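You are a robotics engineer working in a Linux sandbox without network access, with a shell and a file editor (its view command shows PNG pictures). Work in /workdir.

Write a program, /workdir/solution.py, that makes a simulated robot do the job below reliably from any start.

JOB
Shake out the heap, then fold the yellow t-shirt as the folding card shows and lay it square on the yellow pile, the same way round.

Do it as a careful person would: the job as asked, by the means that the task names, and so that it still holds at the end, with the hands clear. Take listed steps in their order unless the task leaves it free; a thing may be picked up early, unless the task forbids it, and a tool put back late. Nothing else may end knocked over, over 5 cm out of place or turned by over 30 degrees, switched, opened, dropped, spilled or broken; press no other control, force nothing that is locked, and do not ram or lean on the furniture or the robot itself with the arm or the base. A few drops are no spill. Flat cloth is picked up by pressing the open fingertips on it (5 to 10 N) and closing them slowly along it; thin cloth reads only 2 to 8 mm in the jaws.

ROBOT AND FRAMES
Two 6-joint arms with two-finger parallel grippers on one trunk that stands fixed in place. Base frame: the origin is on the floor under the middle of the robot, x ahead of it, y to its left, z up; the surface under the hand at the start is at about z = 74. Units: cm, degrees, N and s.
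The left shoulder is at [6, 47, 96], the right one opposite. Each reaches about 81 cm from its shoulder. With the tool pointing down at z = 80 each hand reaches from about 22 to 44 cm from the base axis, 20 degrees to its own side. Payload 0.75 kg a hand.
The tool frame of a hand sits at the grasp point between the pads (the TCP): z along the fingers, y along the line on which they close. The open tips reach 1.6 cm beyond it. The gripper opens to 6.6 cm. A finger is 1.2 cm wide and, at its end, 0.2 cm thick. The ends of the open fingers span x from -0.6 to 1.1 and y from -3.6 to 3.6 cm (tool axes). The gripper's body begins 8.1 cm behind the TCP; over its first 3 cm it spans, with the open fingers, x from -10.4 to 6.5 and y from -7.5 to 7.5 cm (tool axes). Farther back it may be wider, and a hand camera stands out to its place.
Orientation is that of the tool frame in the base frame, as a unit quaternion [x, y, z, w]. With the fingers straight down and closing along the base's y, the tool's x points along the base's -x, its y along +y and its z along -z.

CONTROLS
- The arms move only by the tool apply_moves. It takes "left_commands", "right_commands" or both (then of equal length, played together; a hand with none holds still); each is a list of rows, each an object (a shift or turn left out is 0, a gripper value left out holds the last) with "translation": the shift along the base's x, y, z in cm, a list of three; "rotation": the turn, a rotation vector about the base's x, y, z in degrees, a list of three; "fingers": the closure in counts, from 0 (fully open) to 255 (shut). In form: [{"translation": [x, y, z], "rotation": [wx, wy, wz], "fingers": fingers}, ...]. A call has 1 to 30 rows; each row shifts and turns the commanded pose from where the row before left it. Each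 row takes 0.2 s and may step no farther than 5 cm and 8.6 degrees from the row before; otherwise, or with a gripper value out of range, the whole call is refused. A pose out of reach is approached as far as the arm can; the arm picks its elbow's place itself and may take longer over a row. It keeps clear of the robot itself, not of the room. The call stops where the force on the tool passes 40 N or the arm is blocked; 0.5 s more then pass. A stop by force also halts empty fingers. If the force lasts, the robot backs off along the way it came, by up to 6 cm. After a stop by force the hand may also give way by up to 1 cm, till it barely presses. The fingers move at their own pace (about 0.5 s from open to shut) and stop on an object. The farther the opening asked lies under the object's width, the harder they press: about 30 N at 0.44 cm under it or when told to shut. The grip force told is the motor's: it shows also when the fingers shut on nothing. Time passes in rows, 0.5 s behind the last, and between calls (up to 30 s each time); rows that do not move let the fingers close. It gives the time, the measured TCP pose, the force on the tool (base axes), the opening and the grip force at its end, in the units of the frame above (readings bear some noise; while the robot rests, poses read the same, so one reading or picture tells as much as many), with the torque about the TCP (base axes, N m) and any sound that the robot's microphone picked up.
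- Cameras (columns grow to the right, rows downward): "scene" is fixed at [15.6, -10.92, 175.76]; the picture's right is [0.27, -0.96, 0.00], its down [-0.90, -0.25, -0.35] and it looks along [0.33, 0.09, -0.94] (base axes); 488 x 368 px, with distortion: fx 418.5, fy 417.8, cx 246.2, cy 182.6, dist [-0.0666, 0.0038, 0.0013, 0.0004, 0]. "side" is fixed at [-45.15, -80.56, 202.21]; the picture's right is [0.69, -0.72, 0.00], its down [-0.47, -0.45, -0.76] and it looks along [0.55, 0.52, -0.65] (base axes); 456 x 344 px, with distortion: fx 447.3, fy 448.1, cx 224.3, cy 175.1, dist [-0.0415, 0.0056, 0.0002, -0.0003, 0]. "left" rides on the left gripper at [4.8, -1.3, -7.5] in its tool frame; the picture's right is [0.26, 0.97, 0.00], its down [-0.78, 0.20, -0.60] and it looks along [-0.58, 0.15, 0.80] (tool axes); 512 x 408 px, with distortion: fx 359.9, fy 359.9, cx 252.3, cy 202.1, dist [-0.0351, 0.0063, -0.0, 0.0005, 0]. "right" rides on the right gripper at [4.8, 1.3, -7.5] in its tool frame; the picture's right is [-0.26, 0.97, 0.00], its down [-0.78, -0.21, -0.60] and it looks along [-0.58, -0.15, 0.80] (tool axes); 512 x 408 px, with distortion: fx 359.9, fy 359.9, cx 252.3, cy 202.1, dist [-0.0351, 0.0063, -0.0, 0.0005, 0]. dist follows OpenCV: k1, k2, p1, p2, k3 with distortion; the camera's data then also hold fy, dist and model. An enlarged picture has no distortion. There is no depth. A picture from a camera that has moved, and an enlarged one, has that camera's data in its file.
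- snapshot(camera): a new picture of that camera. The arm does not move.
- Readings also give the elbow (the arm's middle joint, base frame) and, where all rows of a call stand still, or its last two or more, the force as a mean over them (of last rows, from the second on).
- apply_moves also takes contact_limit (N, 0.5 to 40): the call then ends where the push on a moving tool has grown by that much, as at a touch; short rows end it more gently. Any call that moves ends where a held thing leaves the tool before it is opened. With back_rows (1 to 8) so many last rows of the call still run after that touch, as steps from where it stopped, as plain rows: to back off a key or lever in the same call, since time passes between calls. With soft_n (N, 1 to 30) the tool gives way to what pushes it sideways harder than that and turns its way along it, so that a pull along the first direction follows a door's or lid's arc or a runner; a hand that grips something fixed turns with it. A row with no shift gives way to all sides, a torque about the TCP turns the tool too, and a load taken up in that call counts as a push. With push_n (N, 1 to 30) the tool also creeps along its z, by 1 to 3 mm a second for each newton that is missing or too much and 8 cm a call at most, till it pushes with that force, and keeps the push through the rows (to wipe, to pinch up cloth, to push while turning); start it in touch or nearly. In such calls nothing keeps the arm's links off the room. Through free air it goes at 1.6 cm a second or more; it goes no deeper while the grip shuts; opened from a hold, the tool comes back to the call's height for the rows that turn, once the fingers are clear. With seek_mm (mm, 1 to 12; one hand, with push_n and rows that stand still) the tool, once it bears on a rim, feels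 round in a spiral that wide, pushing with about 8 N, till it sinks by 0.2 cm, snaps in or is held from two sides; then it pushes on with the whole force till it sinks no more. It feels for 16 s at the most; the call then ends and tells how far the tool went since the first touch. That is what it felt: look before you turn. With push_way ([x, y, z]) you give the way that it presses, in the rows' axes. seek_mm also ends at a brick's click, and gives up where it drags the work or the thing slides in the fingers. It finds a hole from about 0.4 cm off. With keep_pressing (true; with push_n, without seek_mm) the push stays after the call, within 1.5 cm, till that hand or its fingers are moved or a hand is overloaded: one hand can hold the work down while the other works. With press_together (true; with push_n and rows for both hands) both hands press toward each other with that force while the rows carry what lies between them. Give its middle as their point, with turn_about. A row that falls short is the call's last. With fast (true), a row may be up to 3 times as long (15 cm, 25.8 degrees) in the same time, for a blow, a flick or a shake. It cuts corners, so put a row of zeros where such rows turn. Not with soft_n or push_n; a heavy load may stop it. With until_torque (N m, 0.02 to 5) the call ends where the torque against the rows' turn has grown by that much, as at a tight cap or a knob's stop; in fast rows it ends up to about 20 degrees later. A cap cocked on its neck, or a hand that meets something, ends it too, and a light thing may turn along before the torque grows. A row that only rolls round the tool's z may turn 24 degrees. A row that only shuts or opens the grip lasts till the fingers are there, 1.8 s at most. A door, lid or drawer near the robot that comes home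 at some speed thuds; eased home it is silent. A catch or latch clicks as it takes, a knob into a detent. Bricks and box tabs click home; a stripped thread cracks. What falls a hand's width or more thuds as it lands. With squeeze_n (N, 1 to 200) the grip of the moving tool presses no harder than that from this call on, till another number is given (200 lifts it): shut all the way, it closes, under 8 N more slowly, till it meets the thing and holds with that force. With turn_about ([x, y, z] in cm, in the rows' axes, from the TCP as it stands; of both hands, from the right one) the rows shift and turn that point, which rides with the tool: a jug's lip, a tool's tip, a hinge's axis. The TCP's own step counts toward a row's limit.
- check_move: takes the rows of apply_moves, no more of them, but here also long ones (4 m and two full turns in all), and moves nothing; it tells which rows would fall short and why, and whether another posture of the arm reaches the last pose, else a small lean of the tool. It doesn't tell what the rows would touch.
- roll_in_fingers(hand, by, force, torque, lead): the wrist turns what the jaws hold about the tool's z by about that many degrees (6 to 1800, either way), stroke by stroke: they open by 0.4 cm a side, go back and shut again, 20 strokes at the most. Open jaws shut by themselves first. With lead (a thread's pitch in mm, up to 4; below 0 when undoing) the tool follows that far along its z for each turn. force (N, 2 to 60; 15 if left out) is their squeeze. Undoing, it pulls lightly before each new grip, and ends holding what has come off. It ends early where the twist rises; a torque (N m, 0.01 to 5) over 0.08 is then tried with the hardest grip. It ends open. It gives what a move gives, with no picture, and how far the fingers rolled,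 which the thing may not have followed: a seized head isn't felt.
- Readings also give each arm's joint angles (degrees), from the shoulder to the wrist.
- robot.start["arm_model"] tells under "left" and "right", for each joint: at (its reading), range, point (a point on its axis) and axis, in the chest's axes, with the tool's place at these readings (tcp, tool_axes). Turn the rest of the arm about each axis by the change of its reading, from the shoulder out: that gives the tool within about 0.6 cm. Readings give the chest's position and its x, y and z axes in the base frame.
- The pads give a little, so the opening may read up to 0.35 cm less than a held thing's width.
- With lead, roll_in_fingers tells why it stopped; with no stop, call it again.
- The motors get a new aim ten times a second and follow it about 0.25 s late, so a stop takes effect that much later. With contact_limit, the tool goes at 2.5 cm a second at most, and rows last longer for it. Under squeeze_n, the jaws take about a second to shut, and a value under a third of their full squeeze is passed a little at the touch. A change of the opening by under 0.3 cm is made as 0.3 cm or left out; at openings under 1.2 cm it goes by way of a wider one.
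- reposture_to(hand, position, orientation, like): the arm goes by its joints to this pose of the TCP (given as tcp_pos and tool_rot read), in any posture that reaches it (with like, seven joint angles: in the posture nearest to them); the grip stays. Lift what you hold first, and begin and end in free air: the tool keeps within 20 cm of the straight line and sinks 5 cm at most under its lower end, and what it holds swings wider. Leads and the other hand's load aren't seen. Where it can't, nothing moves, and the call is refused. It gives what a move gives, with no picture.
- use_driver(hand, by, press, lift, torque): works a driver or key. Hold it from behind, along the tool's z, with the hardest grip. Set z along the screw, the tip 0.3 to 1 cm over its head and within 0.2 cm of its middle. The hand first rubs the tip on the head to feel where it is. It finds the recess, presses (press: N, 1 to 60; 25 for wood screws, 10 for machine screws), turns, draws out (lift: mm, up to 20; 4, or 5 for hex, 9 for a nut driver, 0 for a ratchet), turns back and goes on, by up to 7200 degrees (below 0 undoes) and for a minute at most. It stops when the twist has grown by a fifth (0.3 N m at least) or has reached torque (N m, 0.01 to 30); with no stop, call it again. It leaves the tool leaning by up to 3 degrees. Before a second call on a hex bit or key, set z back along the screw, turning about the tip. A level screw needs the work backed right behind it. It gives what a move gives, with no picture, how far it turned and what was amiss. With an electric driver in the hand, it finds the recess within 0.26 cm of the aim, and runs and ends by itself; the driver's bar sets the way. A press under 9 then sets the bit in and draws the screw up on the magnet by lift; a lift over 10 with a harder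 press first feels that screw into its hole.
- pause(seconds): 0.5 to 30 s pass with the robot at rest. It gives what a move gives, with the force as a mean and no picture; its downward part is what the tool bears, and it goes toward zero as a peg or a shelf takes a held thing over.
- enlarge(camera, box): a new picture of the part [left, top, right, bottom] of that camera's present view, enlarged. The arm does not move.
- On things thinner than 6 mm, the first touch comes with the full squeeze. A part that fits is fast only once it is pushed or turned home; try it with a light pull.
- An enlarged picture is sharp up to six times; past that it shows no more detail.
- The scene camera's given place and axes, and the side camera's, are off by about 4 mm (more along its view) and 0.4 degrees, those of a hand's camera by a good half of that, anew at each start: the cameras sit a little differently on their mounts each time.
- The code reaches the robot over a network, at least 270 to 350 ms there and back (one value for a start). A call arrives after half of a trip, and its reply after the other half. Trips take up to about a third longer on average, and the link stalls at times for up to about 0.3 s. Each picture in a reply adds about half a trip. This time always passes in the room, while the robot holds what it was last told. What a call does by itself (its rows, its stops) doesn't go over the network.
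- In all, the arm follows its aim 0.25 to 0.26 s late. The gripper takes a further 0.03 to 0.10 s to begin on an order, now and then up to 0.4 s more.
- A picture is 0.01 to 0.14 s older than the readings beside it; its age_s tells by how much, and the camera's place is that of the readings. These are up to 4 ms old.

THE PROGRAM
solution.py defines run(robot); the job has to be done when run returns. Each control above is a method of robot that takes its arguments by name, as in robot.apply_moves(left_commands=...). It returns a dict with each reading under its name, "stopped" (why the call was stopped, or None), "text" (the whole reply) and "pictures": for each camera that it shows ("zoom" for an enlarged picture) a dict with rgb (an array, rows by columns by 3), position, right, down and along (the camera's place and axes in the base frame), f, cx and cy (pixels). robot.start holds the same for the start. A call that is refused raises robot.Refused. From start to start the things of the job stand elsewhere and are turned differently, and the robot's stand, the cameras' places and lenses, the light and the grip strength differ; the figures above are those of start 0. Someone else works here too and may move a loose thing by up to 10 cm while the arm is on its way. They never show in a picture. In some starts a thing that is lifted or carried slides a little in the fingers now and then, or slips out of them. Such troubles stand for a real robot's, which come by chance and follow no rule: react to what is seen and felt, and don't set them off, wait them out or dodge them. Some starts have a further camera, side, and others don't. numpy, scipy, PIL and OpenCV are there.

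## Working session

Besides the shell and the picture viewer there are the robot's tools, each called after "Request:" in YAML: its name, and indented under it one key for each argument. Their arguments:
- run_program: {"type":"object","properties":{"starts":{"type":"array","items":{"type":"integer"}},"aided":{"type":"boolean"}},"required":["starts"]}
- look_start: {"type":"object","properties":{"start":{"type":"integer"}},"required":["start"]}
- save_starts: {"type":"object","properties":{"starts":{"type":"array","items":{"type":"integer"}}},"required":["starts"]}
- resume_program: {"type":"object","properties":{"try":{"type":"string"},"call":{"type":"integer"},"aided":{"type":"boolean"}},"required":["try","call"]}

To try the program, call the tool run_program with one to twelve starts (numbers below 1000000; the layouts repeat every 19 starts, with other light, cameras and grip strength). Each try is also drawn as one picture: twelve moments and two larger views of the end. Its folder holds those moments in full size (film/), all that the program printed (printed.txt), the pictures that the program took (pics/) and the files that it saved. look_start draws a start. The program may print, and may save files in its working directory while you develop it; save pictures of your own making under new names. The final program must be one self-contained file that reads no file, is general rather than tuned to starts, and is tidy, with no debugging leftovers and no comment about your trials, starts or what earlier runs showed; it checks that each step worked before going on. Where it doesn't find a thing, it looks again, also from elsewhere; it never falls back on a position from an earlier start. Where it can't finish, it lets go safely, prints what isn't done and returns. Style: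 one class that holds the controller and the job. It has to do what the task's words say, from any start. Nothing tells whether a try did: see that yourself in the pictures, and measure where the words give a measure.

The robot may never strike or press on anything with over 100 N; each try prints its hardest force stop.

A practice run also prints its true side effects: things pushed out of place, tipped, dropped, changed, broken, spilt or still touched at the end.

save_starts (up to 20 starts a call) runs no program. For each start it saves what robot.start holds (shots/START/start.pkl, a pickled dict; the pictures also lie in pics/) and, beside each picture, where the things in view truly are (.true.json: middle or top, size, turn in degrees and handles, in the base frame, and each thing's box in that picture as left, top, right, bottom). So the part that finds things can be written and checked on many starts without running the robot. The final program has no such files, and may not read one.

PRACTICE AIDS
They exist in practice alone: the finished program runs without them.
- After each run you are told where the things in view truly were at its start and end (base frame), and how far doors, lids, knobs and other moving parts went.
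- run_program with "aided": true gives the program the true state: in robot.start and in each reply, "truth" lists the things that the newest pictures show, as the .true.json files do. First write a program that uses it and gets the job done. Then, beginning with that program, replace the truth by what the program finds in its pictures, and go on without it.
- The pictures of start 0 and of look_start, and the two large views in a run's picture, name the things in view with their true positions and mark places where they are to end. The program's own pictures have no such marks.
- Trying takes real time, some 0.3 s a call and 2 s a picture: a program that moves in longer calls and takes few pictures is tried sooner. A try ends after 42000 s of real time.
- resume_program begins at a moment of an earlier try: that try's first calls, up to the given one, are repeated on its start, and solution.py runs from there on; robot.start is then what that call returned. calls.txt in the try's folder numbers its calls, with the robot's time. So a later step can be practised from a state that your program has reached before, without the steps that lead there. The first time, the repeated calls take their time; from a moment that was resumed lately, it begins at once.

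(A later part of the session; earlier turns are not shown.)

```bash
cd /workdir; sed -n 1,380p src/b_job.py
```

```text
class ShirtFolder:
    """The controller and the job."""

    def __init__(self, robot):
        self.robot, self.state = robot, robot.start
        self.scene = robot.start['pictures']['scene']
        self.errors = np.zeros(len(ERROR_SIZES))
        self.aim, self.sent, self.held = {}, {}, set()
        self.view = self.shirt = self.rim = self.free = self.edge = self.right_limit = None
        self.frame = self.pile = self.side_shift = None
        self.pile_top, self.print_spot, self.pile_was = PILE_TOP, PRINT_SPOT, []
        for hand in HANDS:
            self.resync(hand)

    # ------------------------------------------------------------ moving

    def call(self, control, **arguments):
        reply = getattr(self.robot, control)(**arguments)
        if 'left_tcp_pos' in reply:
            self.state = reply
        return reply

    def reading(self, hand):
        rotation = Rotation.from_quat(self.state[hand + '_tool_rot'])
        direction = rotation.apply(UP)
        tip, lean = self.state[hand + '_tcp_pos'] + FINGERTIP * direction, lean_of(direction)
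        twist = bearing((swing(lean).inv() * rotation).apply([-1, 0, 0]))
        return np.r_[tip, lean, outward(hand, tip) + wrap(twist - outward(hand, tip))]

    def width(self, hand):
        return self.state[hand + '_gripper_width']

    def error(self, hand, pose):
        """What a pose that the motors read lacks, to be the pose that the scene camera sees."""
        direction = swing(pose[3:5]).apply(-UP)
        shift, turn = error_terms(hand, pose[:3], direction, self.scene['position'])
        turned = Rotation.from_rotvec(turn @ self.errors).apply(direction)
        return np.r_[shift @ self.errors, 0, lean_of(turned) - pose[3:5], 0]

    def where(self, hand):
        return self.reading(hand) + self.error(hand, self.reading(hand))

    def for_motors(self, hand, pose):
        return within_reach(hand, pose - self.error(hand, within_reach(hand, pose)))

    def resync(self, hand):
        self.sent[hand], self.aim[hand] = self.reading(hand), self.where(hand)

    def lag(self, hand):
        """How far the soft arm trails its command."""
        return np.r_[np.clip(self.sent[hand] - self.reading(hand), -2.2, 2.2)[:3], 0, 0, 0]

    def gap(self):
        return norm((self.where('left') - self.where('right'))[:3])

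    def raised(self, hands, height):
        return {hand: self.aim[hand] + height * RISE for hand in hands}

    def carrying(self, hand, point, lean=(0, 0), twist=None):
        """A pose at point, twisted as asked or as now, as far as that is easy on the wrist."""
        twist = self.aim[hand][5] if twist is None else twist
        return np.r_[point, lean, np.clip(twist, outward(hand, point) - 150, outward(hand, point) + 150)]

    def rows(self, leg, hands, speed):
        """Rows for one leg: it may name poses for hands, an opening and a least number of rows."""
        routes = {hand: np.vstack([self.aim[hand], leg.get(hand, self.aim[hand])]) for hand in hands}
        count = max(len(route) + int(norm(np.diff(route * (3, 3, 3, 1, 1, 1), axis=0)).sum() / 6)
                    for route in routes.values())
        paths = {hand: np.array([self.sent[hand]] + [self.for_motors(hand, pose) if hand in leg else self.sent[hand]
                                                     for pose in resampled(route, np.linspace(0, 1, count)[1:])])
                 for hand, route in routes.items()}
        steps = np.diff(list(paths.values()), axis=1)
        turns = (norm(steps[..., 3:5]) + abs(steps[..., 5])) / (21 if speed > PLAIN_SPEED else 7.5)
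        effort = np.r_[0, np.cumsum(np.maximum(norm(steps[..., :3]) / speed, turns).max(0) + 1e-6)]
        marks = np.linspace(0, effort[-1], 1 + max(int(np.ceil(effort[-1])), leg.get('rows', 1)))
        rows = {}
        for hand in hands:
            poses = resampled(paths[hand], marks, effort)
            turned = Rotation.concatenate([orientation(pose) for pose in poses])
            shifts = np.diff(poses[:, :3] - FINGERTIP * turned.apply(UP), axis=0)
            rotations = (turned[1:] * turned[:-1].inv()).as_rotvec(degrees=True)
            rows[hand] = [{'translation': shift.tolist(), 'rotation': rotation.tolist()}
                          for shift, rotation in zip(shifts, rotations)]
            if 'opening' in leg:
                opening = leg['opening'][hand] if isinstance(leg['opening'], dict) else leg['opening']
                rows[hand][0]['fingers'] = round(255 * (1 - opening / FULL_OPENING))
            self.aim[hand], self.sent[hand] = routes[hand][-1], poses[-1]
        return rows

    def move(self, *legs, speed=PLAIN_SPEED, leeway=4.5, **options):
        """Play legs one after another; speed is in cm a row. Raises if stopped or if a grip is lost."""
        hands = [hand for hand in HANDS if any(hand in leg for leg in legs)]
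        parts = [self.rows(leg, hands, leg.get('speed', speed)) for leg in legs]
        rows = {hand + '_commands': [row for part in parts for row in part[hand]] for hand in hands}
        if max(leg.get('speed', speed) for leg in legs) > PLAIN_SPEED:
            options['fast'] = True
        for first in range(0, len(rows[hands[0] + '_commands']), 30):
            self.call('apply_moves', **{name: some[first:first + 30] for name, some in rows.items()}, **options)
            if self.state['stopped']:
                break
        astray = [hand for hand in hands if norm((self.sent[hand] - self.reading(hand))[:3]) > leeway]
        for hand in hands if self.state['stopped'] else astray:
            self.resync(hand)
        emptied = {hand for hand in self.held if self.width(hand) < 0.02}
        self.held -= emptied
        expect(not emptied, 'the shirt slipped from the fingers')
        expect(not self.state['stopped'], f"a move was stopped ({self.state['stopped']})")
        expect(not astray, 'a hand did not get where it was sent')

    def follow(self, stages, **options):
        """Take both hands through a list of poses for the two."""
        self.move({hand: [poses[hand] for poses in stages] for hand in HANDS}, **options)

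    def park(self, *hands):
        hands = hands or HANDS
        self.move({hand: self.aim[hand] + max(88 - self.aim[hand][2], 0) * RISE for hand in hands},
                  {hand: np.r_[PARKED[hand], 0, 0, outward(hand, PARKED[hand])] for hand in hands}, speed=12, leeway=15)
        for hand in hands:
            if norm(self.lag(hand)) > 1.3:
                self.resync(hand)

    def press(self, force, down, *legs):
        """Press the fingertips down from the given poses, and keep them pressed through the legs."""
        self.move(down, {'rows': 4}, *legs, push_n=force, push_way=[0, 0, -1], squeeze_n=60)
        for hand in down:
            self.sent[hand][2] = self.aim[hand][2] = self.reading(hand)[2] - 0.6

    def let_go(self, *hands):
        """Open the hands, draw them back along their fingers and take them out of the view."""
        self.held -= set(hands)
        back = {hand: self.aim[hand] + np.r_[swing(self.aim[hand][3:5]).apply(5.5 * UP), 0, 0, 0] for hand in hands}
        for _ in range(2):
            with suppress(RuntimeError):
                self.move({'opening': 3.2, 'rows': 2}, back, {hand: pose + 4 * RISE for hand, pose in back.items()}, speed=3)
                break
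        self.park(*hands)

    def smooth_and_let_go(self, *hands):
        """Open the fingers along the table, which undoes their pinch, and take the hands away."""
        self.held -= set(hands)
        self.press(3, {hand: self.aim[hand] + self.lag(hand) - 0.5 * RISE for hand in hands}, {'opening': 4.5})
        self.let_go(*hands)

    def shake(self, *hands):
        down, up = self.raised(hands, -12), self.raised(hands, 0)
        self.move(down, {}, up, {}, down, {}, up, {}, speed=14)

    # ------------------------------------------------------------ looking

    def snapshot(self, camera):
        return self.call('snapshot', camera=camera)['pictures'][camera]

    def look(self, *others):
        """Find the pile, the shirt, and the part of the shirt's rim that shows against the table.

        Other pictures fill in what the scene camera does not show.
        """
        self.scene = self.snapshot('scene')
        pictures = [self.scene, *others]
        if self.side_shift is not None:
            side = self.snapshot('side')
            pictures.append({**side, 'position': side['position'] + self.side_shift})
        self.view = view = merged(*map(top_view, pictures))
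        if 'left' not in self.held and self.print_spot is not None:
            piles = (find_folded(top_view(picture, self.pile_top), self.print_spot, self.pile) for picture in pictures)
            self.pile = next((pile for pile in piles if pile is not None), self.pile)
        cloth, cover = cloth_in(view), self.pile_cover(0.8)
        fingers = bool(self.held) & (view.green < 0.6 * ndimage.maximum_filter(view.green, 5 * PIXELS))
        hidden = grow(shrink(~cloth & (fingers | ~view.wood), 0.4), 1.2) | grow(cover, 0.6)
        self.shirt = grow(largest(shrink(cloth & ~cover, 0.6)), 1.0) & cloth & ~cover
        self.rim = GRID[border(self.shirt) & ~hidden]

    def pile_cover(self, margin):
        """What the pile, with a margin round it, hides of the table."""
        camera, cover = np.array(self.scene['position']), np.zeros(GRID_SHAPE, bool)
        for z in (TABLE, self.pile_top) if self.pile is not None else ():
            spots = camera[:2] + (GRID - camera[:2]) * (camera[2] - z) / (camera[2] - TABLE)
            cover |= (abs(local(spots, self.pile)) < FOLDED_HALF + margin).all(-1)
        return cover

    def shirt_shows(self):
        return self.shirt.sum() > 100 * PIXELS ** 2

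    def find_shirt(self):
        """Look until the shirt and the pile show; the last time also with the cameras of the free hands."""
        for hands in ((), (), sorted(set(HANDS) - self.held)):
            self.look(*(picture for hand in hands for picture in self.pictures_from(hand)))
            if self.pile is not None and self.shirt_shows():
                return
        raise RuntimeError(f"the {'yellow pile' if self.pile is None else 'shirt'} is not to be seen")

    def pictures_from(self, hand):
        """Pictures of the table on a hand's own side, taken with its camera."""
        pictures = []
        for y in np.sign(SHOULDER[hand][1]) * np.array([12, 26, 40]):
            self.move({hand: np.r_[26, y, 104, 0, 0, 0], 'opening': FULL_OPENING}, {}, speed=10)
            picture, pose = dict(self.snapshot(hand)), self.reading(hand)
            error = self.error(hand, pose)
            turn = orientation(pose + error) * orientation(pose).inv()
            picture['position'] = pose[:3] + error[:3] + turn.apply(picture['position'] - pose[:3])
            pictures.append({**picture, **{axis: turn.apply(picture[axis]) for axis in ('right', 'down', 'along')}})
        self.park(hand)
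        return pictures

    def survey(self):
        """Find the pile and the free part of the table, and learn where the hands truly are."""
        self.park()
        self.find_shirt()
        self.edge, turn = find_front_edge(self.view)
        expect(abs(turn) < 15, 'the table does not lie in reach of both hands')
        self.find_free_table()
        self.calibrate()
        if not sample(self.view.seen, [(self.edge + 8, self.right_limit - 4), (50, self.right_limit - 4)]).all():
            self.bring_in_side_camera()
            self.find_shirt()
            self.find_free_table()

    def bring_in_side_camera(self):
        """Use the side camera, if there is one, lined up with the scene camera by the print on the pile."""
        if 'side' in self.robot.start['pictures']:
            pile = find_folded(top_view(self.snapshot('side'), PILE_TOP), PRINT_SPOT, self.pile)
            self.side_shift = at((0, 0) if pile is None else place(PRINT_SPOT, self.pile) - place(PRINT_SPOT, pile), 0)

    def obstacles(self):
        return GRID[grow(shrink(~self.free, 1.0), 1.0) & (GRID[..., 0] > self.edge + 4)]

    def find_free_table(self):
        """Note what part of the table is free, and where that ends on the right."""
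        self.free = self.view.wood | self.view.yellow | self.view.purple
        x, y = self.obstacles().T
        self.right_limit = y[(x < 54) & (y < min(-10, GRID[self.shirt][:, 1].min() - 2))].max(initial=-65)

    def far_limit(self, right, left):
        """Where the free table ends, ahead of the robot, between two values of y."""
        x, y = self.obstacles().T
        return x[(x > 52) & (y > right) & (y < left)].min(initial=90)

    def pile_side(self):
        return self.pile[1] - half_spans(self.pile)[1] - 0.7

    def showing_poses(self, hand):
        """Varied poses in which the scene camera sees the fingertips from the side, over the table."""
        random, camera = np.random.default_rng(0), np.array(self.scene['position'])
        side = 1 if hand == 'left' else -1
        low, high = np.array([33, -15, 88]), np.array([min(52, self.far_limit(-20, 30) - 12), 32, 92])
        backdrop = shrink(ndimage.binary_fill_holes(self.free) & (GRID[..., 0] > self.edge), 3)
        for _ in range(6000):
            tip = random.uniform(low, high) * (1, side, 1)
            lean = random.uniform(15, 55) * heading(random.uniform(0, 360))
            pose = np.r_[tip, lean, outward(hand, tip) + random.uniform(-50, 50)]
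            sight = orientation(pose).inv().apply(unit(camera - tip))
            if (abs(sight[1]) > 0.7 and -0.6 < sight[0] < 0.2 and arm_can(hand, tip, lean[None])[0]
                    and sample(backdrop, camera + (tip - camera) * (camera[2] - TABLE) / (camera[2] - tip[2])) > 0.5):
                yield pose

    def calibrate(self):
        """Fit the arms' errors to where the scene camera sees the fingertips."""
        terms, measured = [], []
        for hand in HANDS:
            wanted = len(measured) + 2 * 11
            for pose in islice(self.showing_poses(hand), 25):
                self.move({hand: pose, 'opening': 0}, {}, speed=10)
                tip, rotation = self.reading(hand)[:3], orientation(self.reading(hand))
                pixels = project(self.scene, tip + 6 * np.array([(1, 0, 0), (-1, 0, 0), (0, 1, 0), (0, -1, 0)]))
                box = np.clip([pixels.min(0), pixels.max(0)], 0, self.scene['rgb'].shape[1::-1]).astype(int)
                picture = self.call('enlarge', camera='scene', box=box.ravel().tolist())['pictures']['zoom']
                seen = find_fingertips(picture, tip, rotation)
                if seen is not None:
                    terms.extend(error_terms(hand, tip, rotation.apply(UP), self.scene['position'])[0])
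                    measured.extend(seen - tip[:2])
                if len(measured) == wanted:
                    break
            self.park(hand)
        if measured:
            self.errors = fit_errors(terms, measured)
        for hand in HANDS:
            self.aim[hand] = self.sent[hand] + self.error(hand, self.sent[hand])

    # ------------------------------------------------------------ gripping cloth

    def grip(self, hand, cost, pose, opening, sweep=(0, 0)):
        return SimpleNamespace(cost=cost, pose=pose, bulk=bulk(hand, pose), opening=opening, sweep=np.r_[sweep, 0, 0, 0, 0])

    def corner_grips(self, hand, corner, deeper=0.0, opening=3.5):
        """Pinches near a corner, with both fingertips level on the cloth."""
        depth, leans = depth_in(self.shirt) - deeper, np.arange(-10, 47, 2.0)
        spots = GRID[(norm(GRID - corner) < 5.5 + 2 * deeper) & (depth >= 1.2) & (GRID[..., 0] > self.edge + 1.2)][::2]
        error = self.error(hand, within_reach(hand, np.r_[corner, TABLE, 0, 0, 0]))[:3]
        for turn in np.arange(-96, 101, 8.0):
            twist = outward(hand, corner) + turn
            jaw = heading(twist + 90) * opening / 2
            fit = spots[np.minimum(sample(depth, spots + jaw), sample(depth, spots - jaw)) >= 0.6]
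            tips = np.column_stack([fit, np.full(len(fit), TABLE)])
            cost = norm(fit - corner)[:, None] + 0.02 * abs(leans) + 0.003 * abs(turn)
            cost[~arm_can(hand, tips[:, None] - error, leans[:, None] * heading(twist), 58.2)] = np.inf
            if np.isfinite(cost).any():
                spot, lean = np.unravel_index(cost.argmin(), cost.shape)
                pose = np.r_[tips[spot], leans[lean] * heading(twist), twist]
                if off_deck(pose) > 1:
                    yield self.grip(hand, cost.min(), pose, opening)

    def edge_grips(self, hand, spot, outer, opening, tilt, leeway=(-30, 30), most_turn=115, sweeps=True):
        """Pinches in which one finger stays on a spot, while the other comes from the bearing outer.

        That one is lower by tilt, runs along the table and sweeps the cloth's edge up against the first.
        """
        tip, leans = at(spot, TABLE), np.arange(-26, 47, 2.0)
        true_tip = tip - self.error(hand, within_reach(hand, np.r_[tip, 0, 0, 0]))[:3]
        for turn in np.arange(-most_turn, most_turn + 1, 3.0):
            twist = outward(hand, spot) + turn
            askew = wrap(twist + 90 - outer, 180)
            way = heading(outer + askew)
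            vectors = leans[:, None] * heading(twist) - tilt * way
            cost = (leans / 30) ** 2 + 0.001 * abs(turn) + (askew / 25) ** 2
            possible = np.flatnonzero(arm_can(hand, true_tip, vectors, 58.2) & (leeway[0] <= askew <= leeway[1])
                                      & arm_can(hand, true_tip + at(way * opening / 2, 0), vectors, 58.4))
            for index in possible[cost[possible].argsort()][::3]:
                pose = np.r_[tip, vectors[index], twist]
                if min(off_deck(pose), off_deck(pose + np.r_[way * opening / 2, 0, 0, 0, 0])) > 1:
                    yield self.grip(hand, cost[index], pose, opening, way * sweeps)

    def nearest_grips(self, hand, corner, deeper=0.0):
        """Pinches at a corner, or else as near to it as the hand can get."""
        rim = GRID[border(self.shirt)][::15]
        for point in [corner, *rim[norm(rim - corner).argsort()]]:
            grips = list(self.corner_grips(hand, point, deeper))
            if self.choose({hand: grips}):
                return grips
        return []

    def choose(self, options):
        """The best of the hands' grips that keep the arms apart, or None."""
        holding = [bulk(hand, self.aim[hand]) for hand in self.held]
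        for some in sorted(product(*options.values()), key=lambda some: sum(grip.cost for grip in some)):
            grips = dict(zip(options, some))
            landing = (bulk(hand, grip.pose + z * RISE) for hand, grip in grips.items() for z in (0, 4, 8))
            if ((len(some) < 2 or clearance(some[0].bulk, some[1].bulk) > 0.5)
                    and all(clearance(arm, other) > 2.4 for other in holding for arm in landing)):
                return grips
        return None

    def pinch(self, grips, force, thickness):
        """Press the open fingertips on the cloth and close them along it."""
        def above(height):
            return {hand: grip.pose + grip.opening / 2 * grip.sweep + height * RISE for hand, grip in grips.items()}

        def stroke(share):
            return {'opening': {hand: max(grip.opening * (1 - share), 1.3) * (share < 1) for hand, grip in grips.items()},
                    **{hand: down[hand] - (min(share + 0.2, 1) * grip.opening / 2 + 0.08 * force) * grip.sweep
                       - 0.11 * share * grip.opening * RISE for hand, grip in grips.items()}}

        self.move({**above(12), 'opening': {hand: grip.opening for hand, grip in grips.items()}, 'speed': 12}, {},
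                  {**above(1.8 + thickness), 'speed': 3.5})
        down = {hand: self.aim[hand] + self.lag(hand) - (1.2 + 0.7 * thickness) * RISE for hand in grips}
        sweeping = any(grip.sweep.any() for grip in grips.values())
        strokes = [{'rows': 3}, *map(stroke, (0.2, 0.45, 0.7, 1))] if sweeping else []
        self.press(force, down, *strokes, {'opening': 0})

    def take(self, options, force=7, thickness=0.3, least=(0.1, 0.1, 0.1)):
        """Pinch the cloth; a hand that catches too little smooths it and reaches further in.

        least gives, for each try, the width that the fingers have to read.
        """
        held_before = set(self.held)
        for deeper, width in zip((0, 0.4, 0.8), least):
            grips = self.choose({hand: some for hand, some in options(deeper).items() if hand not in self.held})
            expect(grips, 'a part of the shirt is out of reach')
            self.pinch(grips, force, thickness)
            self.held |= {hand for hand in grips if width < self.width(hand) < 2.2}
            missed = [hand for hand in grips if hand not in self.held]
            if not missed:
                return
            self.move({hand: self.aim[hand] + grips[hand].opening / 2 * grips[hand].sweep + 0.6 * RISE for hand in missed}, speed=1.5)
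            self.smooth_and_let_go(*missed)
            if self.held == held_before:
                self.find_shirt()
        raise RuntimeError('the fingers did not catch the cloth')
```

```bash
cd /workdir; sed -n 380,680p src/b_job.py
```

```text
    def take_corner(self, hand, find):
        """Take the corner that a function finds in the shirt's outline."""
        self.take(lambda deeper: {hand: self.nearest_grips(hand, find(self.shirt), deeper)}, force=6)

    # ------------------------------------------------------------ shaking out

    def shake_out(self):
        """Spread the shirt out by one of its sides; if it was held by other corners, the right hand goes on to the next."""
        self.take_side()
        self.spread_out()
        for _ in range(2):
            if self.far_side_spots() is None:
                self.take_corner('right', far_left_corner)
                self.spread_out()
        self.let_go('left')
        self.find_shirt()
        expect(self.far_side_spots() is not None, 'the shirt did not come to lie open')

    def take_side(self):
        """Go from corner to corner until the left hand holds a corner of the hem, and the right one the sleeve above it."""
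        self.take_loose_corner()
        for _ in range(3):
            self.hang_and_trail(65)
            self.take_corner('left', trailing_corner)
            self.hang_and_drape()
            if hem_lies_free(self.edge + 23, self.shirt):
                self.put_down('left')
                self.take_corner('left', far_left_corner)
                self.hang_and_drape()
            elsewhere = norm(GRID - self.aim['right'][:2] - (3, 0)) > 13
            self.put_down('right')
            sleeve = find_sleeve(self.shirt, elsewhere)
            self.take_corner('right', partial(free_corner, elsewhere, self.edge + 15.5))
            if not sleeve or sleeve.side > 0:
                return
            self.put_down('left')
        raise RuntimeError('the hands did not get hold of a side of the shirt')

    def put_down(self, hand):
        """Let go of a corner, clear of the table's edge."""
        self.move({hand: self.carrying(hand, at(self.aim[hand][:2] + (2 if hand == 'right' else 5, 0), TABLE + 2))})
        self.let_go(hand)
        self.find_shirt()

    def take_loose_corner(self):
        """Take a corner of the heap with the right hand; the left one fetches it if it is too far for that."""
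        self.find_shirt()
        corner = loose_corner(self.shirt)
        left, right = (min((norm(grip.pose[:2] - corner) for grip in self.nearest_grips(hand, corner)), default=99)
                       for hand in HANDS)
        if right <= max(left, 3.3):
            self.take_corner('right', loose_corner)
            return
        self.take_corner('left', loose_corner)
        self.lay_aside()
        self.find_shirt()
        self.take_corner('right', lambda shirt: furthest(GRID[shirt], (0, 1)))

    def lay_aside(self):
        """Lay what is held on the free part of the table, with the held part to the left, and let go."""
        hands, x = sorted(self.held), max(38, self.edge + 12)
        places = {'left': -6, 'right': -24} if len(hands) == 2 else {hands[0]: -14}

        def over(z, onward=0):
            return {hand: self.carrying(hand, (x, places[hand] + onward, z)) for hand in hands}

        self.move({**self.raised(hands, 8), 'speed': 4}, over(115, 19), over(115), over(94),
                  {**over(TABLE + 2, min(self.pile_side() - 5, 3) - max(places.values())), 'speed': 4}, speed=7)
        self.let_go(*hands)

    def hang_and_trail(self, length):
        """Shake the shirt by one corner, then trail it over the table so that its lowest corner lies free.

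        length is how far it hangs down at most; if it turns out to be much shorter, it is trailed once more.
        """
        x, first = max(40, self.edge + 14), min(self.pile_side() - 4, 10)
        last = max(first - length + 15, self.right_limit + 3)
        self.move({**self.raised(['right'], 8), 'speed': 4}, {'right': self.carrying('right', (41, -15, TABLE + length + 3))},
                  speed=10)
        self.shake('right')
        self.move({'right': self.carrying('right', (x, first, TABLE + length - 7)), 'speed': 7}, {},
                  {'right': self.carrying('right', (x, first, TABLE + length - 14))},
                  {'right': self.carrying('right', (x, last, TABLE + length - first + last))})
        self.find_shirt()
        corner = trailing_corner(self.shirt)
        if norm(corner - SHOULDER['left'][:2]) > 68 and length > 45:
            self.hang_and_trail(max(length - max(first - 6 - corner[1], 8), 38))

    def hang_and_drape(self):
        """Shake the shirt by two opposite corners and drape it so that a third lies free."""
        gap = np.clip(self.gap() + 6, 30, 49.5)
        y = min(self.pile_side() - 3, max(8, self.right_limit + 55))

        def both(x, z, slack=0):
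            return {'left': self.carrying('left', (x, y, z)), 'right': self.carrying('right', (x, y - gap + slack, z))}

        start = min(max(62, self.edge + 36), self.far_limit(y - gap + 10, y + 5) - 4)
        self.move({**self.raised(['left'], 6), 'speed': 3}, both(44, 100), both(46, 124), speed=8)
        self.shake(*HANDS)
        last = both(self.edge + 5.5, TABLE + 3, 2)
        last['left'] = self.carrying('left', last['left'][:3], twist=last['left'][5] - 110)
        self.move(both(start, 109), both(self.edge + 6, 90), {**last, 'speed': 5})
        self.find_shirt()

    def stretched(self, left, right, gap):
        """Poses at two points, with the right one shifted along y so that they are gap apart."""
        left, right = within_reach('left', np.r_[left, 0, 0, 0])[:3], np.array(right, float)
        right[1] = left[1] - np.sqrt(max(gap ** 2 - (right - left)[0] ** 2 - (right - left)[2] ** 2, 400))
        return {'left': self.carrying('left', left), 'right': self.carrying('right', right)}

    def choose_frame(self):
        """Decide where the flat shirt is to lie: between the things on the table, with its collar to the right.

        Returns the y along which the left hand carries the hem, and the x up to which the table is free there.
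        """
        hem = max(min(self.right_limit + 53, self.pile_side() - 4, 12), self.right_limit + 49.5, min(self.pile_side() - 6, 6))
        far = self.far_limit(hem - 16, hem + 2)
        middle = np.clip(far - 22, 35.5, max(38.5, 32 + 0.6 * hem))
        self.frame = np.array([max(self.edge + 12.3, middle), hem + HEM_CORNER[1], -90.0])
        return hem - 2, far

    def spread_out(self):
        """Shake the shirt by two corners and unroll it on the table toward the robot. The left hand keeps its hold."""
        (y, far), way = self.choose_frame(), heading(175)
        ends = place([(-12.5, -33), (-22, 0)], self.frame)

        def stage(rest, lift=0, back=0):
            hanging = np.maximum(rest + (ends - ends[1]) @ way, 0)[:, None]
            left, right = np.hstack([ends - way * (hanging + 6 * min(rest / 22, 1) - back), TABLE + 1.7 + hanging + lift])
            left[0] = min(left[0], 61, far - 3)
            return self.stretched(left, right + max(ROBOT_FRONT + 1.5 - right[0], 0) * np.array([1, 0, 1.5]), 32)

        self.move({**self.raised(HANDS, 5), 'speed': 3}, stage(49, 13, 24), speed=7)
        self.shake(*HANDS)
        self.move(stage(49, 5), {'rows': 2}, speed=4)
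        self.follow([stage(rest) for rest in np.linspace(49, 0, 25)], speed=4)
        self.let_go('right')
        self.find_shirt()

    # ------------------------------------------------------------ measuring the shirt in its frame

    def own_cloth(self):
        return local(GRID[self.shirt], self.frame)

    def far_corners(self):
        """The far corner of the hem and the tip of the far sleeve."""
        own = self.own_cloth()
        return furthest(own[own[:, 1] < max(-15, own[:, 1].min() + 1)], (1, -1)), furthest(own, (1, 0.1))

    def side_at(self, side, low, high):
        """Where the cloth ends on one side of the middle line, between two places along it."""
        own = self.own_cloth()
        return side * np.median([(side * own[abs(own[:, 1] - v) < 0.3, 0]).max(initial=0)
                                 for v in np.linspace(low, high, 9)])

    def middle_at(self, low, high):
        return (self.side_at(1, low, high) + self.side_at(-1, low, high)) / 2

    def end_at(self, end, u):
        """Where the cloth ends toward its collar (1) or its hem (-1), so far beside the middle line."""
        own = self.own_cloth()
        return end * (end * own[abs(own[:, 0] - u) < 0.5, 1]).max(initial=0)

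    def ends(self):
        places = np.linspace(-7, 7, 15)
        return np.median([self.end_at(-1, u) for u in places]), np.percentile([self.end_at(1, u) for u in places], 85)

    def side_line(self, side):
        """How far from the middle line a folded side runs at the hem and at the sleeve, and how ragged it is."""
        u, v = local(self.rim, self.frame).T
        beside = (side * u > 6) & (v > -31) & (v < 6)
        expect(np.ptp(np.r_[v[beside], -12]) > 10, 'a side of the shirt is not to be seen')
        slope, at_sleeve = siegelslopes(side * u[beside], v[beside])
        ragged = np.percentile(abs(side * u[beside] - at_sleeve - slope * v[beside]), 95)
        return np.array([at_sleeve - 33 * slope, at_sleeve]), ragged

    # ------------------------------------------------------------ folding

    def print_shows(self):
        return (self.view.purple & shrink(self.shirt, 2)).sum() > 0.6 * PIXELS ** 2

    def lay_face_down(self):
        """Turn the shirt over until it lies flat and face down. Its near side folds in as it comes down."""
        face_up, was_flat = self.print_shows(), True
        for _ in range(4 + face_up):
            self.turn_over()
            face_up, flat = not face_up or self.print_shows(), self.fit_frame(-6)
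            if flat and not face_up and self.near_side_is_in():
                return
            expect(flat or was_flat, 'the shirt stays rumpled')
            was_flat = flat
        raise RuntimeError('the shirt did not come to lie flat')

    def far_side_spots(self):
        """Points of the rim beside the far corner of the hem and on the far shoulder; None if the shirt does not lie open."""
        (corner, tip), own = self.far_corners(), local(GRID[border(self.shirt)], self.frame)
        ring = own[abs(norm(own - corner) - 1.6) < 0.2]
        sleeve = self.rim[norm(local(self.rim, self.frame) - tip) < 19]
        if not len(ring) or len(sleeve) < 50 or self.shirt.sum() < 750 * PIXELS ** 2:
            return None
        frame, misfit = register(sleeve, traced(OUTLINE), np.r_[place(tip - SLEEVE_TIP, self.frame), self.frame[2]])
        shoulder = self.rim[norm(self.rim - place(MID_SHOULDER, frame)).argmin()]
        hem = place(furthest(ring, (-1, -1)), self.frame)
        fits = norm(tip - SLEEVE_TIP) < 14 and abs(frame[2] - self.frame[2]) < 24 and np.median(misfit) < 0.75
        return np.array([hem, shoulder]) if fits and 33 < norm(hem - shoulder) < 50 else None

    def far_side_grips(self, deeper):
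        spots = self.far_side_spots()
        expect(spots is not None, 'the shirt does not lie open')
        along = unit(spots[0] - spots[1])
        ways = unit(normals(self.shirt, spots) + (along, -along))
        return {hand: self.edge_grips(hand, spot - (inside + deeper) * way, bearing(way), inside + 1.55 + deeper, 5)
                for hand, spot, way, inside in zip(HANDS, spots, ways, (2.4, 2.0))}

    def turn_over(self):
        """Lift the far side by its hem and its shoulder, shake the shirt and trail it, taut, toward the robot.

        The side by which it is held, with its sleeve, is folded in at the end.
        """
        self.take(self.far_side_grips)
        (y, far), gap = self.choose_frame(), np.clip(41.6, self.gap() - 0.3, self.gap() + (4 if self.gap() > 34 else 2))
        y -= max(41.6 - gap, 0)
        side, lengths = self.frame[0] + HEM_CORNER[0] + 2.3, HEM_CORNER[0] + np.array([15.2, 11.7])
        spare = np.clip(min(67, far - 2) - side, 0, 7)

        def stage(share, over=0):
            heights = lengths + share * (3.5 - lengths)
            x = side + spare * (1 - share) - trailing(lengths, heights) + (0, 1.2 * min(over, 9))
            return self.stretched(*np.column_stack([x, (y, y), TABLE + 1.7 + heights + over]), gap)

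        self.move({**self.raised(HANDS, 5), 'speed': 3}, self.stretched((50, y, 129), (50, 0, 125.5), gap), speed=7)
        self.shake(*HANDS)
        self.move(stage(0, 13), {'rows': 2}, speed=6)
        self.follow([stage(0, 9)] + [stage(share) for share in np.linspace(0, 1, 16) ** 1.6], speed=4)
        self.find_shirt()
        self.fit_frame(2)
        inward = np.clip((-3.1, -6.8) - local([self.aim[hand] for hand in HANDS], self.frame)[:, 0], -2.5, 14)
        ends = self.stretched(*(at(self.aim[hand][:2] + (x, 0), TABLE + 1.7) for hand, x in zip(HANDS, inward)), gap)
        self.move({hand: arc(self.aim[hand], ends[hand], 1.8) for hand in HANDS}, speed=3)
        self.note('down')
        self.smooth_and_let_go(*HANDS)
        self.find_shirt()

    def fit_frame(self, beyond):
        """Fit the frame to the outline beyond a line along the shirt. Returns whether that is a flat shirt's."""
        frame = self.frame
        for _ in range(2):
            u, v = local(self.rim, frame).T
            expect((u > beyond).sum() > 100, 'the shirt does not lie open')
            frame, _ = register(self.rim[(u > beyond) & ((u < 15) | (v < -10))], traced(OUTLINE), frame)
        own = local(self.rim, frame)
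        misfit = cKDTree(traced(OUTLINE)).query(own[own[:, 0] > beyond])[0]
        corners = sample(depth_in(self.shirt), place([HEM_CORNER, SLEEVE_TIP], frame))
        self.misfit = np.r_[np.percentile(misfit, [50, 80, 92, 100]), corners], frame
        if np.median(misfit) > 0.8 or abs(frame[2] - self.frame[2]) > 10:
            return False
        self.frame = frame
        return np.percentile(misfit, 92) < 1.45 and corners.min() > -2.2

    def near_side_is_in(self):
        line, ragged = self.side_line(-1)
        return (abs(line - FOLDED_HALF[0]) < (2.3, 1.7)).all() and ragged < 1.5

    def far_corner_grips(self, deeper):
        """Pinches that close across the shirt, at the far corner of the hem and at the tip of the far sleeve."""
        corner, tip = self.far_corners()
        side = self.side_at(1, corner[1] + 1, corner[1] + 2)
        spot = side - 2.4 - deeper, self.end_at(-1, side - 1.5) + 1.8 + deeper / 2
        grips = {hand: [grip for grip in self.corner_grips(hand, place(point, self.frame), deeper / 2)
                        if abs(wrap(grip.pose[5] - self.frame[2], 180)) < 36] for hand, point in zip(HANDS, (corner, tip))}
        if not deeper:
            grips['left'] = list(self.edge_grips('left', place(spot, self.frame), self.frame[2] + 90, 3.9, 4)) or grips['left']
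        return grips

    def folded_over(self, hand, line, slack, z, lean):
        """A hand's pose mirrored in a line along the shirt, and leaning further as the cloth turns over."""
        pose, across = self.aim[hand], axes(self.frame[2])[0]
        u, v = local(self.where(hand), self.frame)
        return self.carrying(hand, at(place((2 * line - u + slack, v), self.frame), TABLE + z),
                             pose[3:5] + (lean - 2 * pose[3:5] @ across) * across,
                             pose[5] - 2 * wrap(pose[5] - self.frame[2], 180))

    def fold_far_side(self):
        """Fold the far side and its sleeve in; the hands stop short and go the rest by what the camera sees."""
        lines = np.clip(2 * FOLDED_HALF[0] - self.side_line(-1)[0], 8.5, 12)
        self.take(self.far_corner_grips)
        self.move({'left': arc(self.aim['left'], self.folded_over('left', lines[0], 1.8, 2.5, 25), 4),
                   'right': arc(self.aim['right'], self.folded_over('right', lines[1], 3.5, 4.5, 41), 7)}, speed=3)
        self.find_shirt()
        further = np.clip((2.2, 2.7) * (self.side_line(1)[0] - lines), -1, (4.5, 7))[:, None] * axes(self.frame[2])[0]
        self.move({hand: self.aim[hand] - np.r_[shift, 0, 0, 0, 0] for hand, shift in zip(HANDS, further)}, speed=2)
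        self.let_go(*HANDS)
        self.find_shirt()
        line, ragged = self.side_line(1)
        expect(abs(line - lines).max() < 2 and ragged < 1.5, 'the far side did not fold along its line')

    def hem_grips(self, deeper):
        """Pinches that sweep up all layers of the hem, as near to the strip's two sides as the hands can get."""
        grips = dict.fromkeys(HANDS, [])
        for (hand, side), inset in product(zip(HANDS, (1, -1)), (2.1, 3.2, 4.3, 5.4)):
```

```bash
cd /workdir; sed -n 680,940p src/b_job.py; cat dev/v3.py
```

```text
        for (hand, side), inset in product(zip(HANDS, (1, -1)), (2.1, 3.2, 4.3, 5.4)):
            u = self.side_at(side, -33, -28) - inset * side
            spot = place((u, self.end_at(-1, u) + 3.1 + deeper), self.frame)
            grips[hand] = grips[hand] or list(self.edge_grips(hand, spot, self.frame[2] + 180, 5 + deeper, 7, (-20, 60)))
        return grips

    def fold_hem(self):
        """Draw the strip by its hem to where both hands reach its collar, and fold the hem up to that."""
        self.take(self.hem_grips, force=8, thickness=0.8, least=(0.265, 0.2, 0.14))
        middle, hem_middle = self.middle_at(-2, 7), self.middle_at(-33, -28)
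        shoulders = (self.end_at(1, middle - 8.6) + self.end_at(1, middle + 8.6)) / 2
        places = {hand: local(self.aim[hand], self.frame)[0] - hem_middle + middle for hand in HANDS}
        height = self.draw_strip(*place([(hem_middle, -33), (middle, shoulders)], self.frame))

        def carried(hand, short, z, turned):
            point, twist = place((places[hand], shoulders - self.SHORT - short), self.frame), self.aim[hand][5]
            return self.carrying(hand, at(point, TABLE + z), (0, -10) if hand == 'left' else (5, 30),
                                 twist - 2 * turned * wrap(twist + 90 - self.frame[2], 180))

        path = resampled([(20, min(height, 19), 0.4), (14, 17, 0.5), (8, 13, 0.7), (3, 8, 0.9), (0, 4, 1)], np.linspace(0, 1, 9))
        self.follow([kept_apart({hand: carried(hand, *stage) for hand in HANDS}) for stage in path], speed=3)
        self.move({hand: self.aim[hand] + self.lag(hand) * (1, 1, 0, 0, 0, 0) for hand in HANDS})
        self.let_go(*HANDS)
        self.find_shirt()
        fold, collar = self.ends()
        width = self.side_at(1, fold + 3, collar - 4) - self.side_at(-1, fold + 3, collar - 4)
        expect(abs(width - 20.6) < 1.9 and abs(collar - fold - 24.9) < 1.7, 'the hem did not fold to the right size')

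    def draw_strip(self, hem, collar):
        """Raise the hem and carry it along until the collar end has slid into reach. Returns the hem's height."""
        goal, own = np.array([max(39.3, self.edge + 11.6), -11.5]), local(self.rim, self.frame)
        out = goal[0] - hem[0] + 0.7 * (goal - (hem + collar) / 2)[0]
        x, y = self.aim['right'][:2] + (out, 0) - SHOULDER['right'][:2]
        along = min(np.sqrt(74.5 ** 2 - x ** 2) - y, goal[1] - collar[1] - 3)
        height = np.clip(14 + (goal[1] - collar[1] - along - 3) / 0.85, 14, 23)
        self.follow([{hand: self.aim[hand] + np.r_[share * np.array([out, along, height]), 0, 0, 0] for hand in HANDS}
                     for share in ((0.5, 0.2, 0.4), (1, 1, 1))], speed=3)
        self.find_shirt()
        self.frame = self.frame + np.r_[goal - collar, 0]
        for _ in range(2):
            u, v = local(self.rim, self.frame).T
            self.frame, misfit = register(self.rim[(v > -2) & (abs(u) < 17)], own[own[:, 1] > -6], self.frame, 20)
        expect(np.median(misfit) < 0.8, 'the shirt did not slide along as a whole')
        return height

    # ------------------------------------------------------------ stacking

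    def pusher(self, way, length, turn, overhang):
        """The hand and the poses that push the pile by a side, or None.

        overhang is how far the fingers' face may lean over the pile.
        """
        side = round(wrap(way - self.pile[2]) / 90) % 2
        lever = -130 * np.radians(turn) / length
        if abs(lever) > FOLDED_HALF[side] - 4.5:
            return None
        spots = []
        for share, gap in ((0, 3.6), (0, 0.6), (0.33, 0.6), (0.67, 0.6), (1, 0.6), (1, 3)):
            middle, now = after_push(self.pile, way, share * length, share * turn)[:2], way + share * turn
            spots.append(np.r_[middle - (FOLDED_HALF[1 - side] + gap) * heading(now) + lever * heading(now + 90), now])
        if spots[0][0] < ROBOT_FRONT + 3 or heading(way)[0] < -0.7 and spots[0][0] + 4 > self.far_limit(spots[0][1] - 5, spots[0][1] + 5):
            return None
        for tilt in range(-12, overhang + 1, 4):
            for hand, (facing, lean) in product(HANDS, ((180, tilt), (0, 30 - tilt))):
                turns = [wrap(now + facing - outward(hand, (x, y))) for x, y, now in spots]
                poses = [np.r_[x, y, TABLE + 1.1, lean * heading(now + facing), outward(hand, (x, y)) + turned]
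                         for (x, y, now), turned in zip(spots, turns)]
                if max(np.abs(turns)) < 160 and all(arm_can(hand, pose[:3], pose[None, 3:5], 58.0)[0] and off_deck(pose) > 0.5
                                                    for pose in poses):
                    return hand, poses
        return None

    def slide_pile(self, shortfall, enough, overhang=24, keep_left_of=-np.inf):
        """Push the pile until the shortfall of its frame is small enough. Returns whether it is."""
        for _ in range(6):
            if shortfall(self.pile) <= enough:
                return True
            options = []
            for push in product(self.pile[2] + np.arange(0, 360, 90), np.arange(2, 26, 1.5), np.arange(-36, 37, 4)):
                end = after_push(self.pile, *push)
                low = end[:2] - half_spans(end)
                if (end[0] > self.edge + 9 and low[0] > 24.6 and low[1] > keep_left_of
                        and shortfall(end) < shortfall(self.pile) - 0.5):
                    options.append((shortfall(end) + 0.04 * push[1] + 0.06 * abs(push[2]), push))
            plans = ((push, self.pusher(*push, overhang)) for _, push in sorted(options))
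            push, plan = next((item for item in plans if item[1]), (None, None))
            if plan is None:
                break
            hand, poses = plan
            self.pile_was.append(self.pile)
            self.move({hand: poses[0] + 14 * RISE, 'opening': FULL_OPENING, 'speed': 10}, {}, {hand: poses[0] + RISE})
            sag = self.lag(hand) * RISE
            self.move({hand: poses[0] + sag}, {hand: [pose + sag for pose in poses[1:-1]], 'speed': 1.3},
                      {hand: poses[-1] + sag})
            self.park(hand)
            self.pile = after_push(self.pile, *push)
            self.look()
        return shortfall(self.pile) <= enough

    def make_room(self):
        """Push the pile aside if it lies where the hem is to be folded."""
        self.slide_pile(lambda pile: max(13.5 - pile[1] + half_spans(pile)[1], 0), 1.5)

    def fetch_pile(self):
        """Push the pile to where the right hand, too, can lay its corner of the shirt on it."""
        def beyond(pile):
            return max(norm(place((-9.2, 6.7), pile) - SHOULDER['right'][:2]) - 72.5, 0)

        self.slide_pile(lambda pile: beyond(pile) + 0.1 * max(abs(wrap(pile[2] - 8)) - 11, 0), 1.2,
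                        keep_left_of=GRID[self.shirt][:, 1].max() + 0.7)
        expect(beyond(self.pile) < 3.5, 'the pile is out of reach of the right hand')

    def collar_grips(self, deeper):
        """Pinches that sweep up all layers of the packet at the two corners beside the collar."""
        collar, grips = self.ends()[1], {}
        for hand, side, outer, tilt in zip(HANDS, (-1, 1), (-38, 45), np.array([14, 9]) + 6 * deeper):
            u = self.side_at(side, collar - 9, collar - 3) - 3.25 * side
            sweep = partial(self.edge_grips, hand, place((u, collar - self.BITE - deeper), self.frame), self.frame[2] + outer, 6.4)
            grips[hand] = list(sweep(tilt, (-12, 12), 66)) or sweep(tilt / 2, (-24, 24), 80)
        return grips

    def take_collar_end(self):
        """Take the packet by its collar end. Returns what it is like."""
        self.take(self.collar_grips, force=10, thickness=2, least=(0.55, 0.55, 0.55))
        fold, collar = self.ends()
        near, far = (self.side_at(side, collar - 9, collar - 3) for side in (-1, 1))
        frame = np.r_[place((self.middle_at(fold + 3, collar - 6), fold), self.frame), self.frame[2]]
        held = {hand: np.r_[self.where(hand)[:3], self.aim[hand][3:]] for hand in HANDS}
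        return SimpleNamespace(frame=frame, grips=held, length=collar - fold, half_width=(far - near) / 2,
                               hang=np.mean([local(grip, frame)[1] for grip in held.values()]))

    WIDER, LAND, ONWARD, SHORT, BITE = -0.8, 0.0, 0.0, 3.5, 7.0

    def holding(self, packet, frame, v, z, hung, pitch=0.0):
        """The hands' poses over a frame that lies on the packet's fold and faces as its collar first did.

        As the packet comes to hang, they draw its top edge straight; with pitch they tip that edge over.
        """
        poses, across, turned = {}, axes(frame[2])[0], frame[2] - packet.frame[2]
        for (hand, grip), inward in zip(packet.grips.items(), (1, -1)):
            lean = grip[3:5] @ axes(packet.frame[2]).T @ axes(frame[2])
            ridge = heading(grip[5] + turned) * np.sign(inward * heading(grip[5] + turned) @ across)
            slant = abs(wrap(grip[5] + 90 - packet.frame[2], 180)) + lean @ ridge
            lying = np.r_[place((local(grip, packet.frame)[0], v), frame), z, lean, grip[5] + turned]
            tip = place((-inward * (packet.half_width + self.WIDER), v), frame)
            twist = max(frame[2] + 90 + inward * pitch, outward(hand, tip) - 165)
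            poses[hand] = lying + hung * (np.r_[tip, z, inward * slant * across, twist] - lying)
        return kept_apart(poses)

    def levelled(self, poses):
        """Poses that make up for the arms' sag, but not for the pull of the cloth between the hands."""
        return {hand: pose + self.lag(hand) * (1, 0, 1, 0, 0, 0) for hand, pose in poses.items()}

    def stack(self):
        """Lift the packet by its collar end, swing it round, and lay it down backward on the pile."""
        packet = self.take_collar_end()
        hang, first = packet.hang, packet.frame
        last = np.r_[place((-0.6, self.LAND - packet.length / 2), self.pile), first[2] + wrap(self.pile[2] + 270 - first[2]) - 90]
        high, lifted = PILE_TOP + hang + 4, np.r_[place((0, hang / 2), first), first[2]]
        rising = [(hang - 1, TABLE + 6, 0), (0.7 * hang, TABLE + 0.75 * hang, 0.15), (hang / 2, TABLE + hang + 2, 0.3),
                  (hang / 2, high, 0.3)]
        self.print_spot, self.pile_top = None, PILE_TOP + 2.5
        self.follow([self.holding(packet, first, *stage) for stage in rising]
                    + [self.holding(packet, lifted + share * (last - lifted), 0, high, 0.3 + 0.7 * share)
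                       for share in np.linspace(0.1, 1, 10)], speed=3.5)
        self.note('hang')
        path = resampled([(0, hang + 1.5), (0.5, hang - 0.5), (0.5 * hang, 0.75 * hang), (0.8 * hang, 0.45 * hang),
                          (hang + self.ONWARD, 4)], np.linspace(0, 1, 9))
        laying = [self.holding(packet, last, -v, PILE_TOP + z, 1, pitch) for (v, z), pitch in zip(path, np.linspace(0, 50, 9))]
        self.follow([self.levelled(self.holding(packet, last, 0, high + 1, 1)), self.holding(packet, last, 0, high - 1.5, 1)],
                    speed=2)
        for stages in (laying[:1], laying[1:5], laying[5:]):
            self.follow([self.levelled(poses) for poses in stages], speed=3)
        self.note('laid')
        self.let_go(*HANDS)
        self.check_stack()

    def check_stack(self):
        """All of the shirt's print has to show where the pile's did, and no cloth beside the pile."""
        self.look()
        beside = cloth_in(self.view) & (norm(GRID - self.pile[:2]) < 24) & ~self.pile_cover(2.2)
        expect(not shrink(beside, 0.4).any() and not self.shirt_shows(), 'the shirt does not lie square on the pile')
        own = local(GRID[largest(top_view(self.scene, self.pile_top).purple & (norm(GRID - self.pile[:2]) < 15))], self.pile)
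        expect(len(own) > 19 * PIXELS ** 2 and (abs(own.mean(0) - PRINT_SPOT) < (3.1, 2.3)).all(),
               'the shirt does not lie smooth and face up on the pile')
        self.print_spot = own.mean(0)

    def clear_pile(self):
        """Take the shirt off the pile, by a part that hangs over or else by its middle."""
        def on_top(deeper):
            spot = at(place((0, 10 * deeper - 2), self.pile), PILE_TOP)
            return {'left': [self.grip('left', 0, within_reach('left', np.r_[spot, 0, 0, outward('left', spot)]), 4.5)]}

        self.look()
        if self.shirt_shows():
            self.take_corner('left', lambda shirt: GRID.reshape(-1, 2)[depth_in(shirt).argmax()])
        else:
            self.take(on_top, thickness=2.5)
        self.move(self.raised(['left'], 22), speed=4)
        self.lay_aside()
        self.print_spot, self.pile_top = PRINT_SPOT, PILE_TOP
        self.look()

    def note(self, tag):
        pass

    def return_pile(self):
        """Push the pile back the way it came."""
        places = self.pile_was[::-1]
        for goal in places:
            if pile_distance(places[-1], self.pile) > 3.6:
                self.slide_pile(partial(pile_distance, goal), 2.2 if goal is places[-1] else 3.5, 0)
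        self.pile_was = places[-1:]

    # ------------------------------------------------------------ the job

    def attempt(self):
        if self.print_spot is None:
            self.clear_pile()
        if self.pile_was and self.pile[1] < self.pile_was[0][1]:
            self.return_pile()
        self.shake_out()
        self.make_room()
        self.lay_face_down()
        self.fold_far_side()
        self.fold_hem()
        self.fetch_pile()
        self.stack()

    def succeeds(self, step):
        """Run a step. If it goes wrong, say why, take the free hands away and lay down whatever is held."""
        troubles = RuntimeError, ValueError, IndexError, self.robot.Refused
        try:
            step()
            return True
        except troubles as trouble:
            print(f'A step went wrong: {trouble}.')
        remedies = [partial(self.let_go, hand) for hand in HANDS[::-1] if hand not in self.held]
        if self.held:
            remedies.append(self.lay_aside)
        for remedy in remedies + [partial(self.let_go, hand) for hand in HANDS]:
            with suppress(*troubles):
                remedy()
        return False

    def run(self):
        """Do the job. Where a step goes wrong, the shirt is shaken out and folded anew."""
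        ready = any(self.succeeds(self.survey) for _ in range(2))
        stacked = ready and any(self.succeeds(self.attempt) for _ in range(MOST_ATTEMPTS) if self.state['time_s'] < PATIENCE)
        any(self.succeeds(self.return_pile) for _ in range(2))
        if not stacked:
            print('Not done: the shirt does not lie neatly folded on its pile.')
        if self.pile_was and pile_distance(self.pile_was[0], self.pile) > 5:
            print('Not done: the pile is not back in its place.')


def run(robot):
    ShirtFolder(robot).run()

WALL = 6900
SOFT = ()
def variant(start): return {}
def main(d):
    if not d.succeeds(d.survey): return
    for attempt in range(MOST_ATTEMPTS):
        say('## attempt', attempt)
        if d.succeeds(d.attempt):
            d.succeeds(d.return_pile); say('## DONE', 'wall', round(time.time() - d.t0), 'pile off', r1(pile_distance(d.pile_was[0], d.pile)) if d.pile_was else 0)
            pile_closeup('end')(d)
            if time.time() - d.t0 > 5200: return
            d.print_spot = None
```

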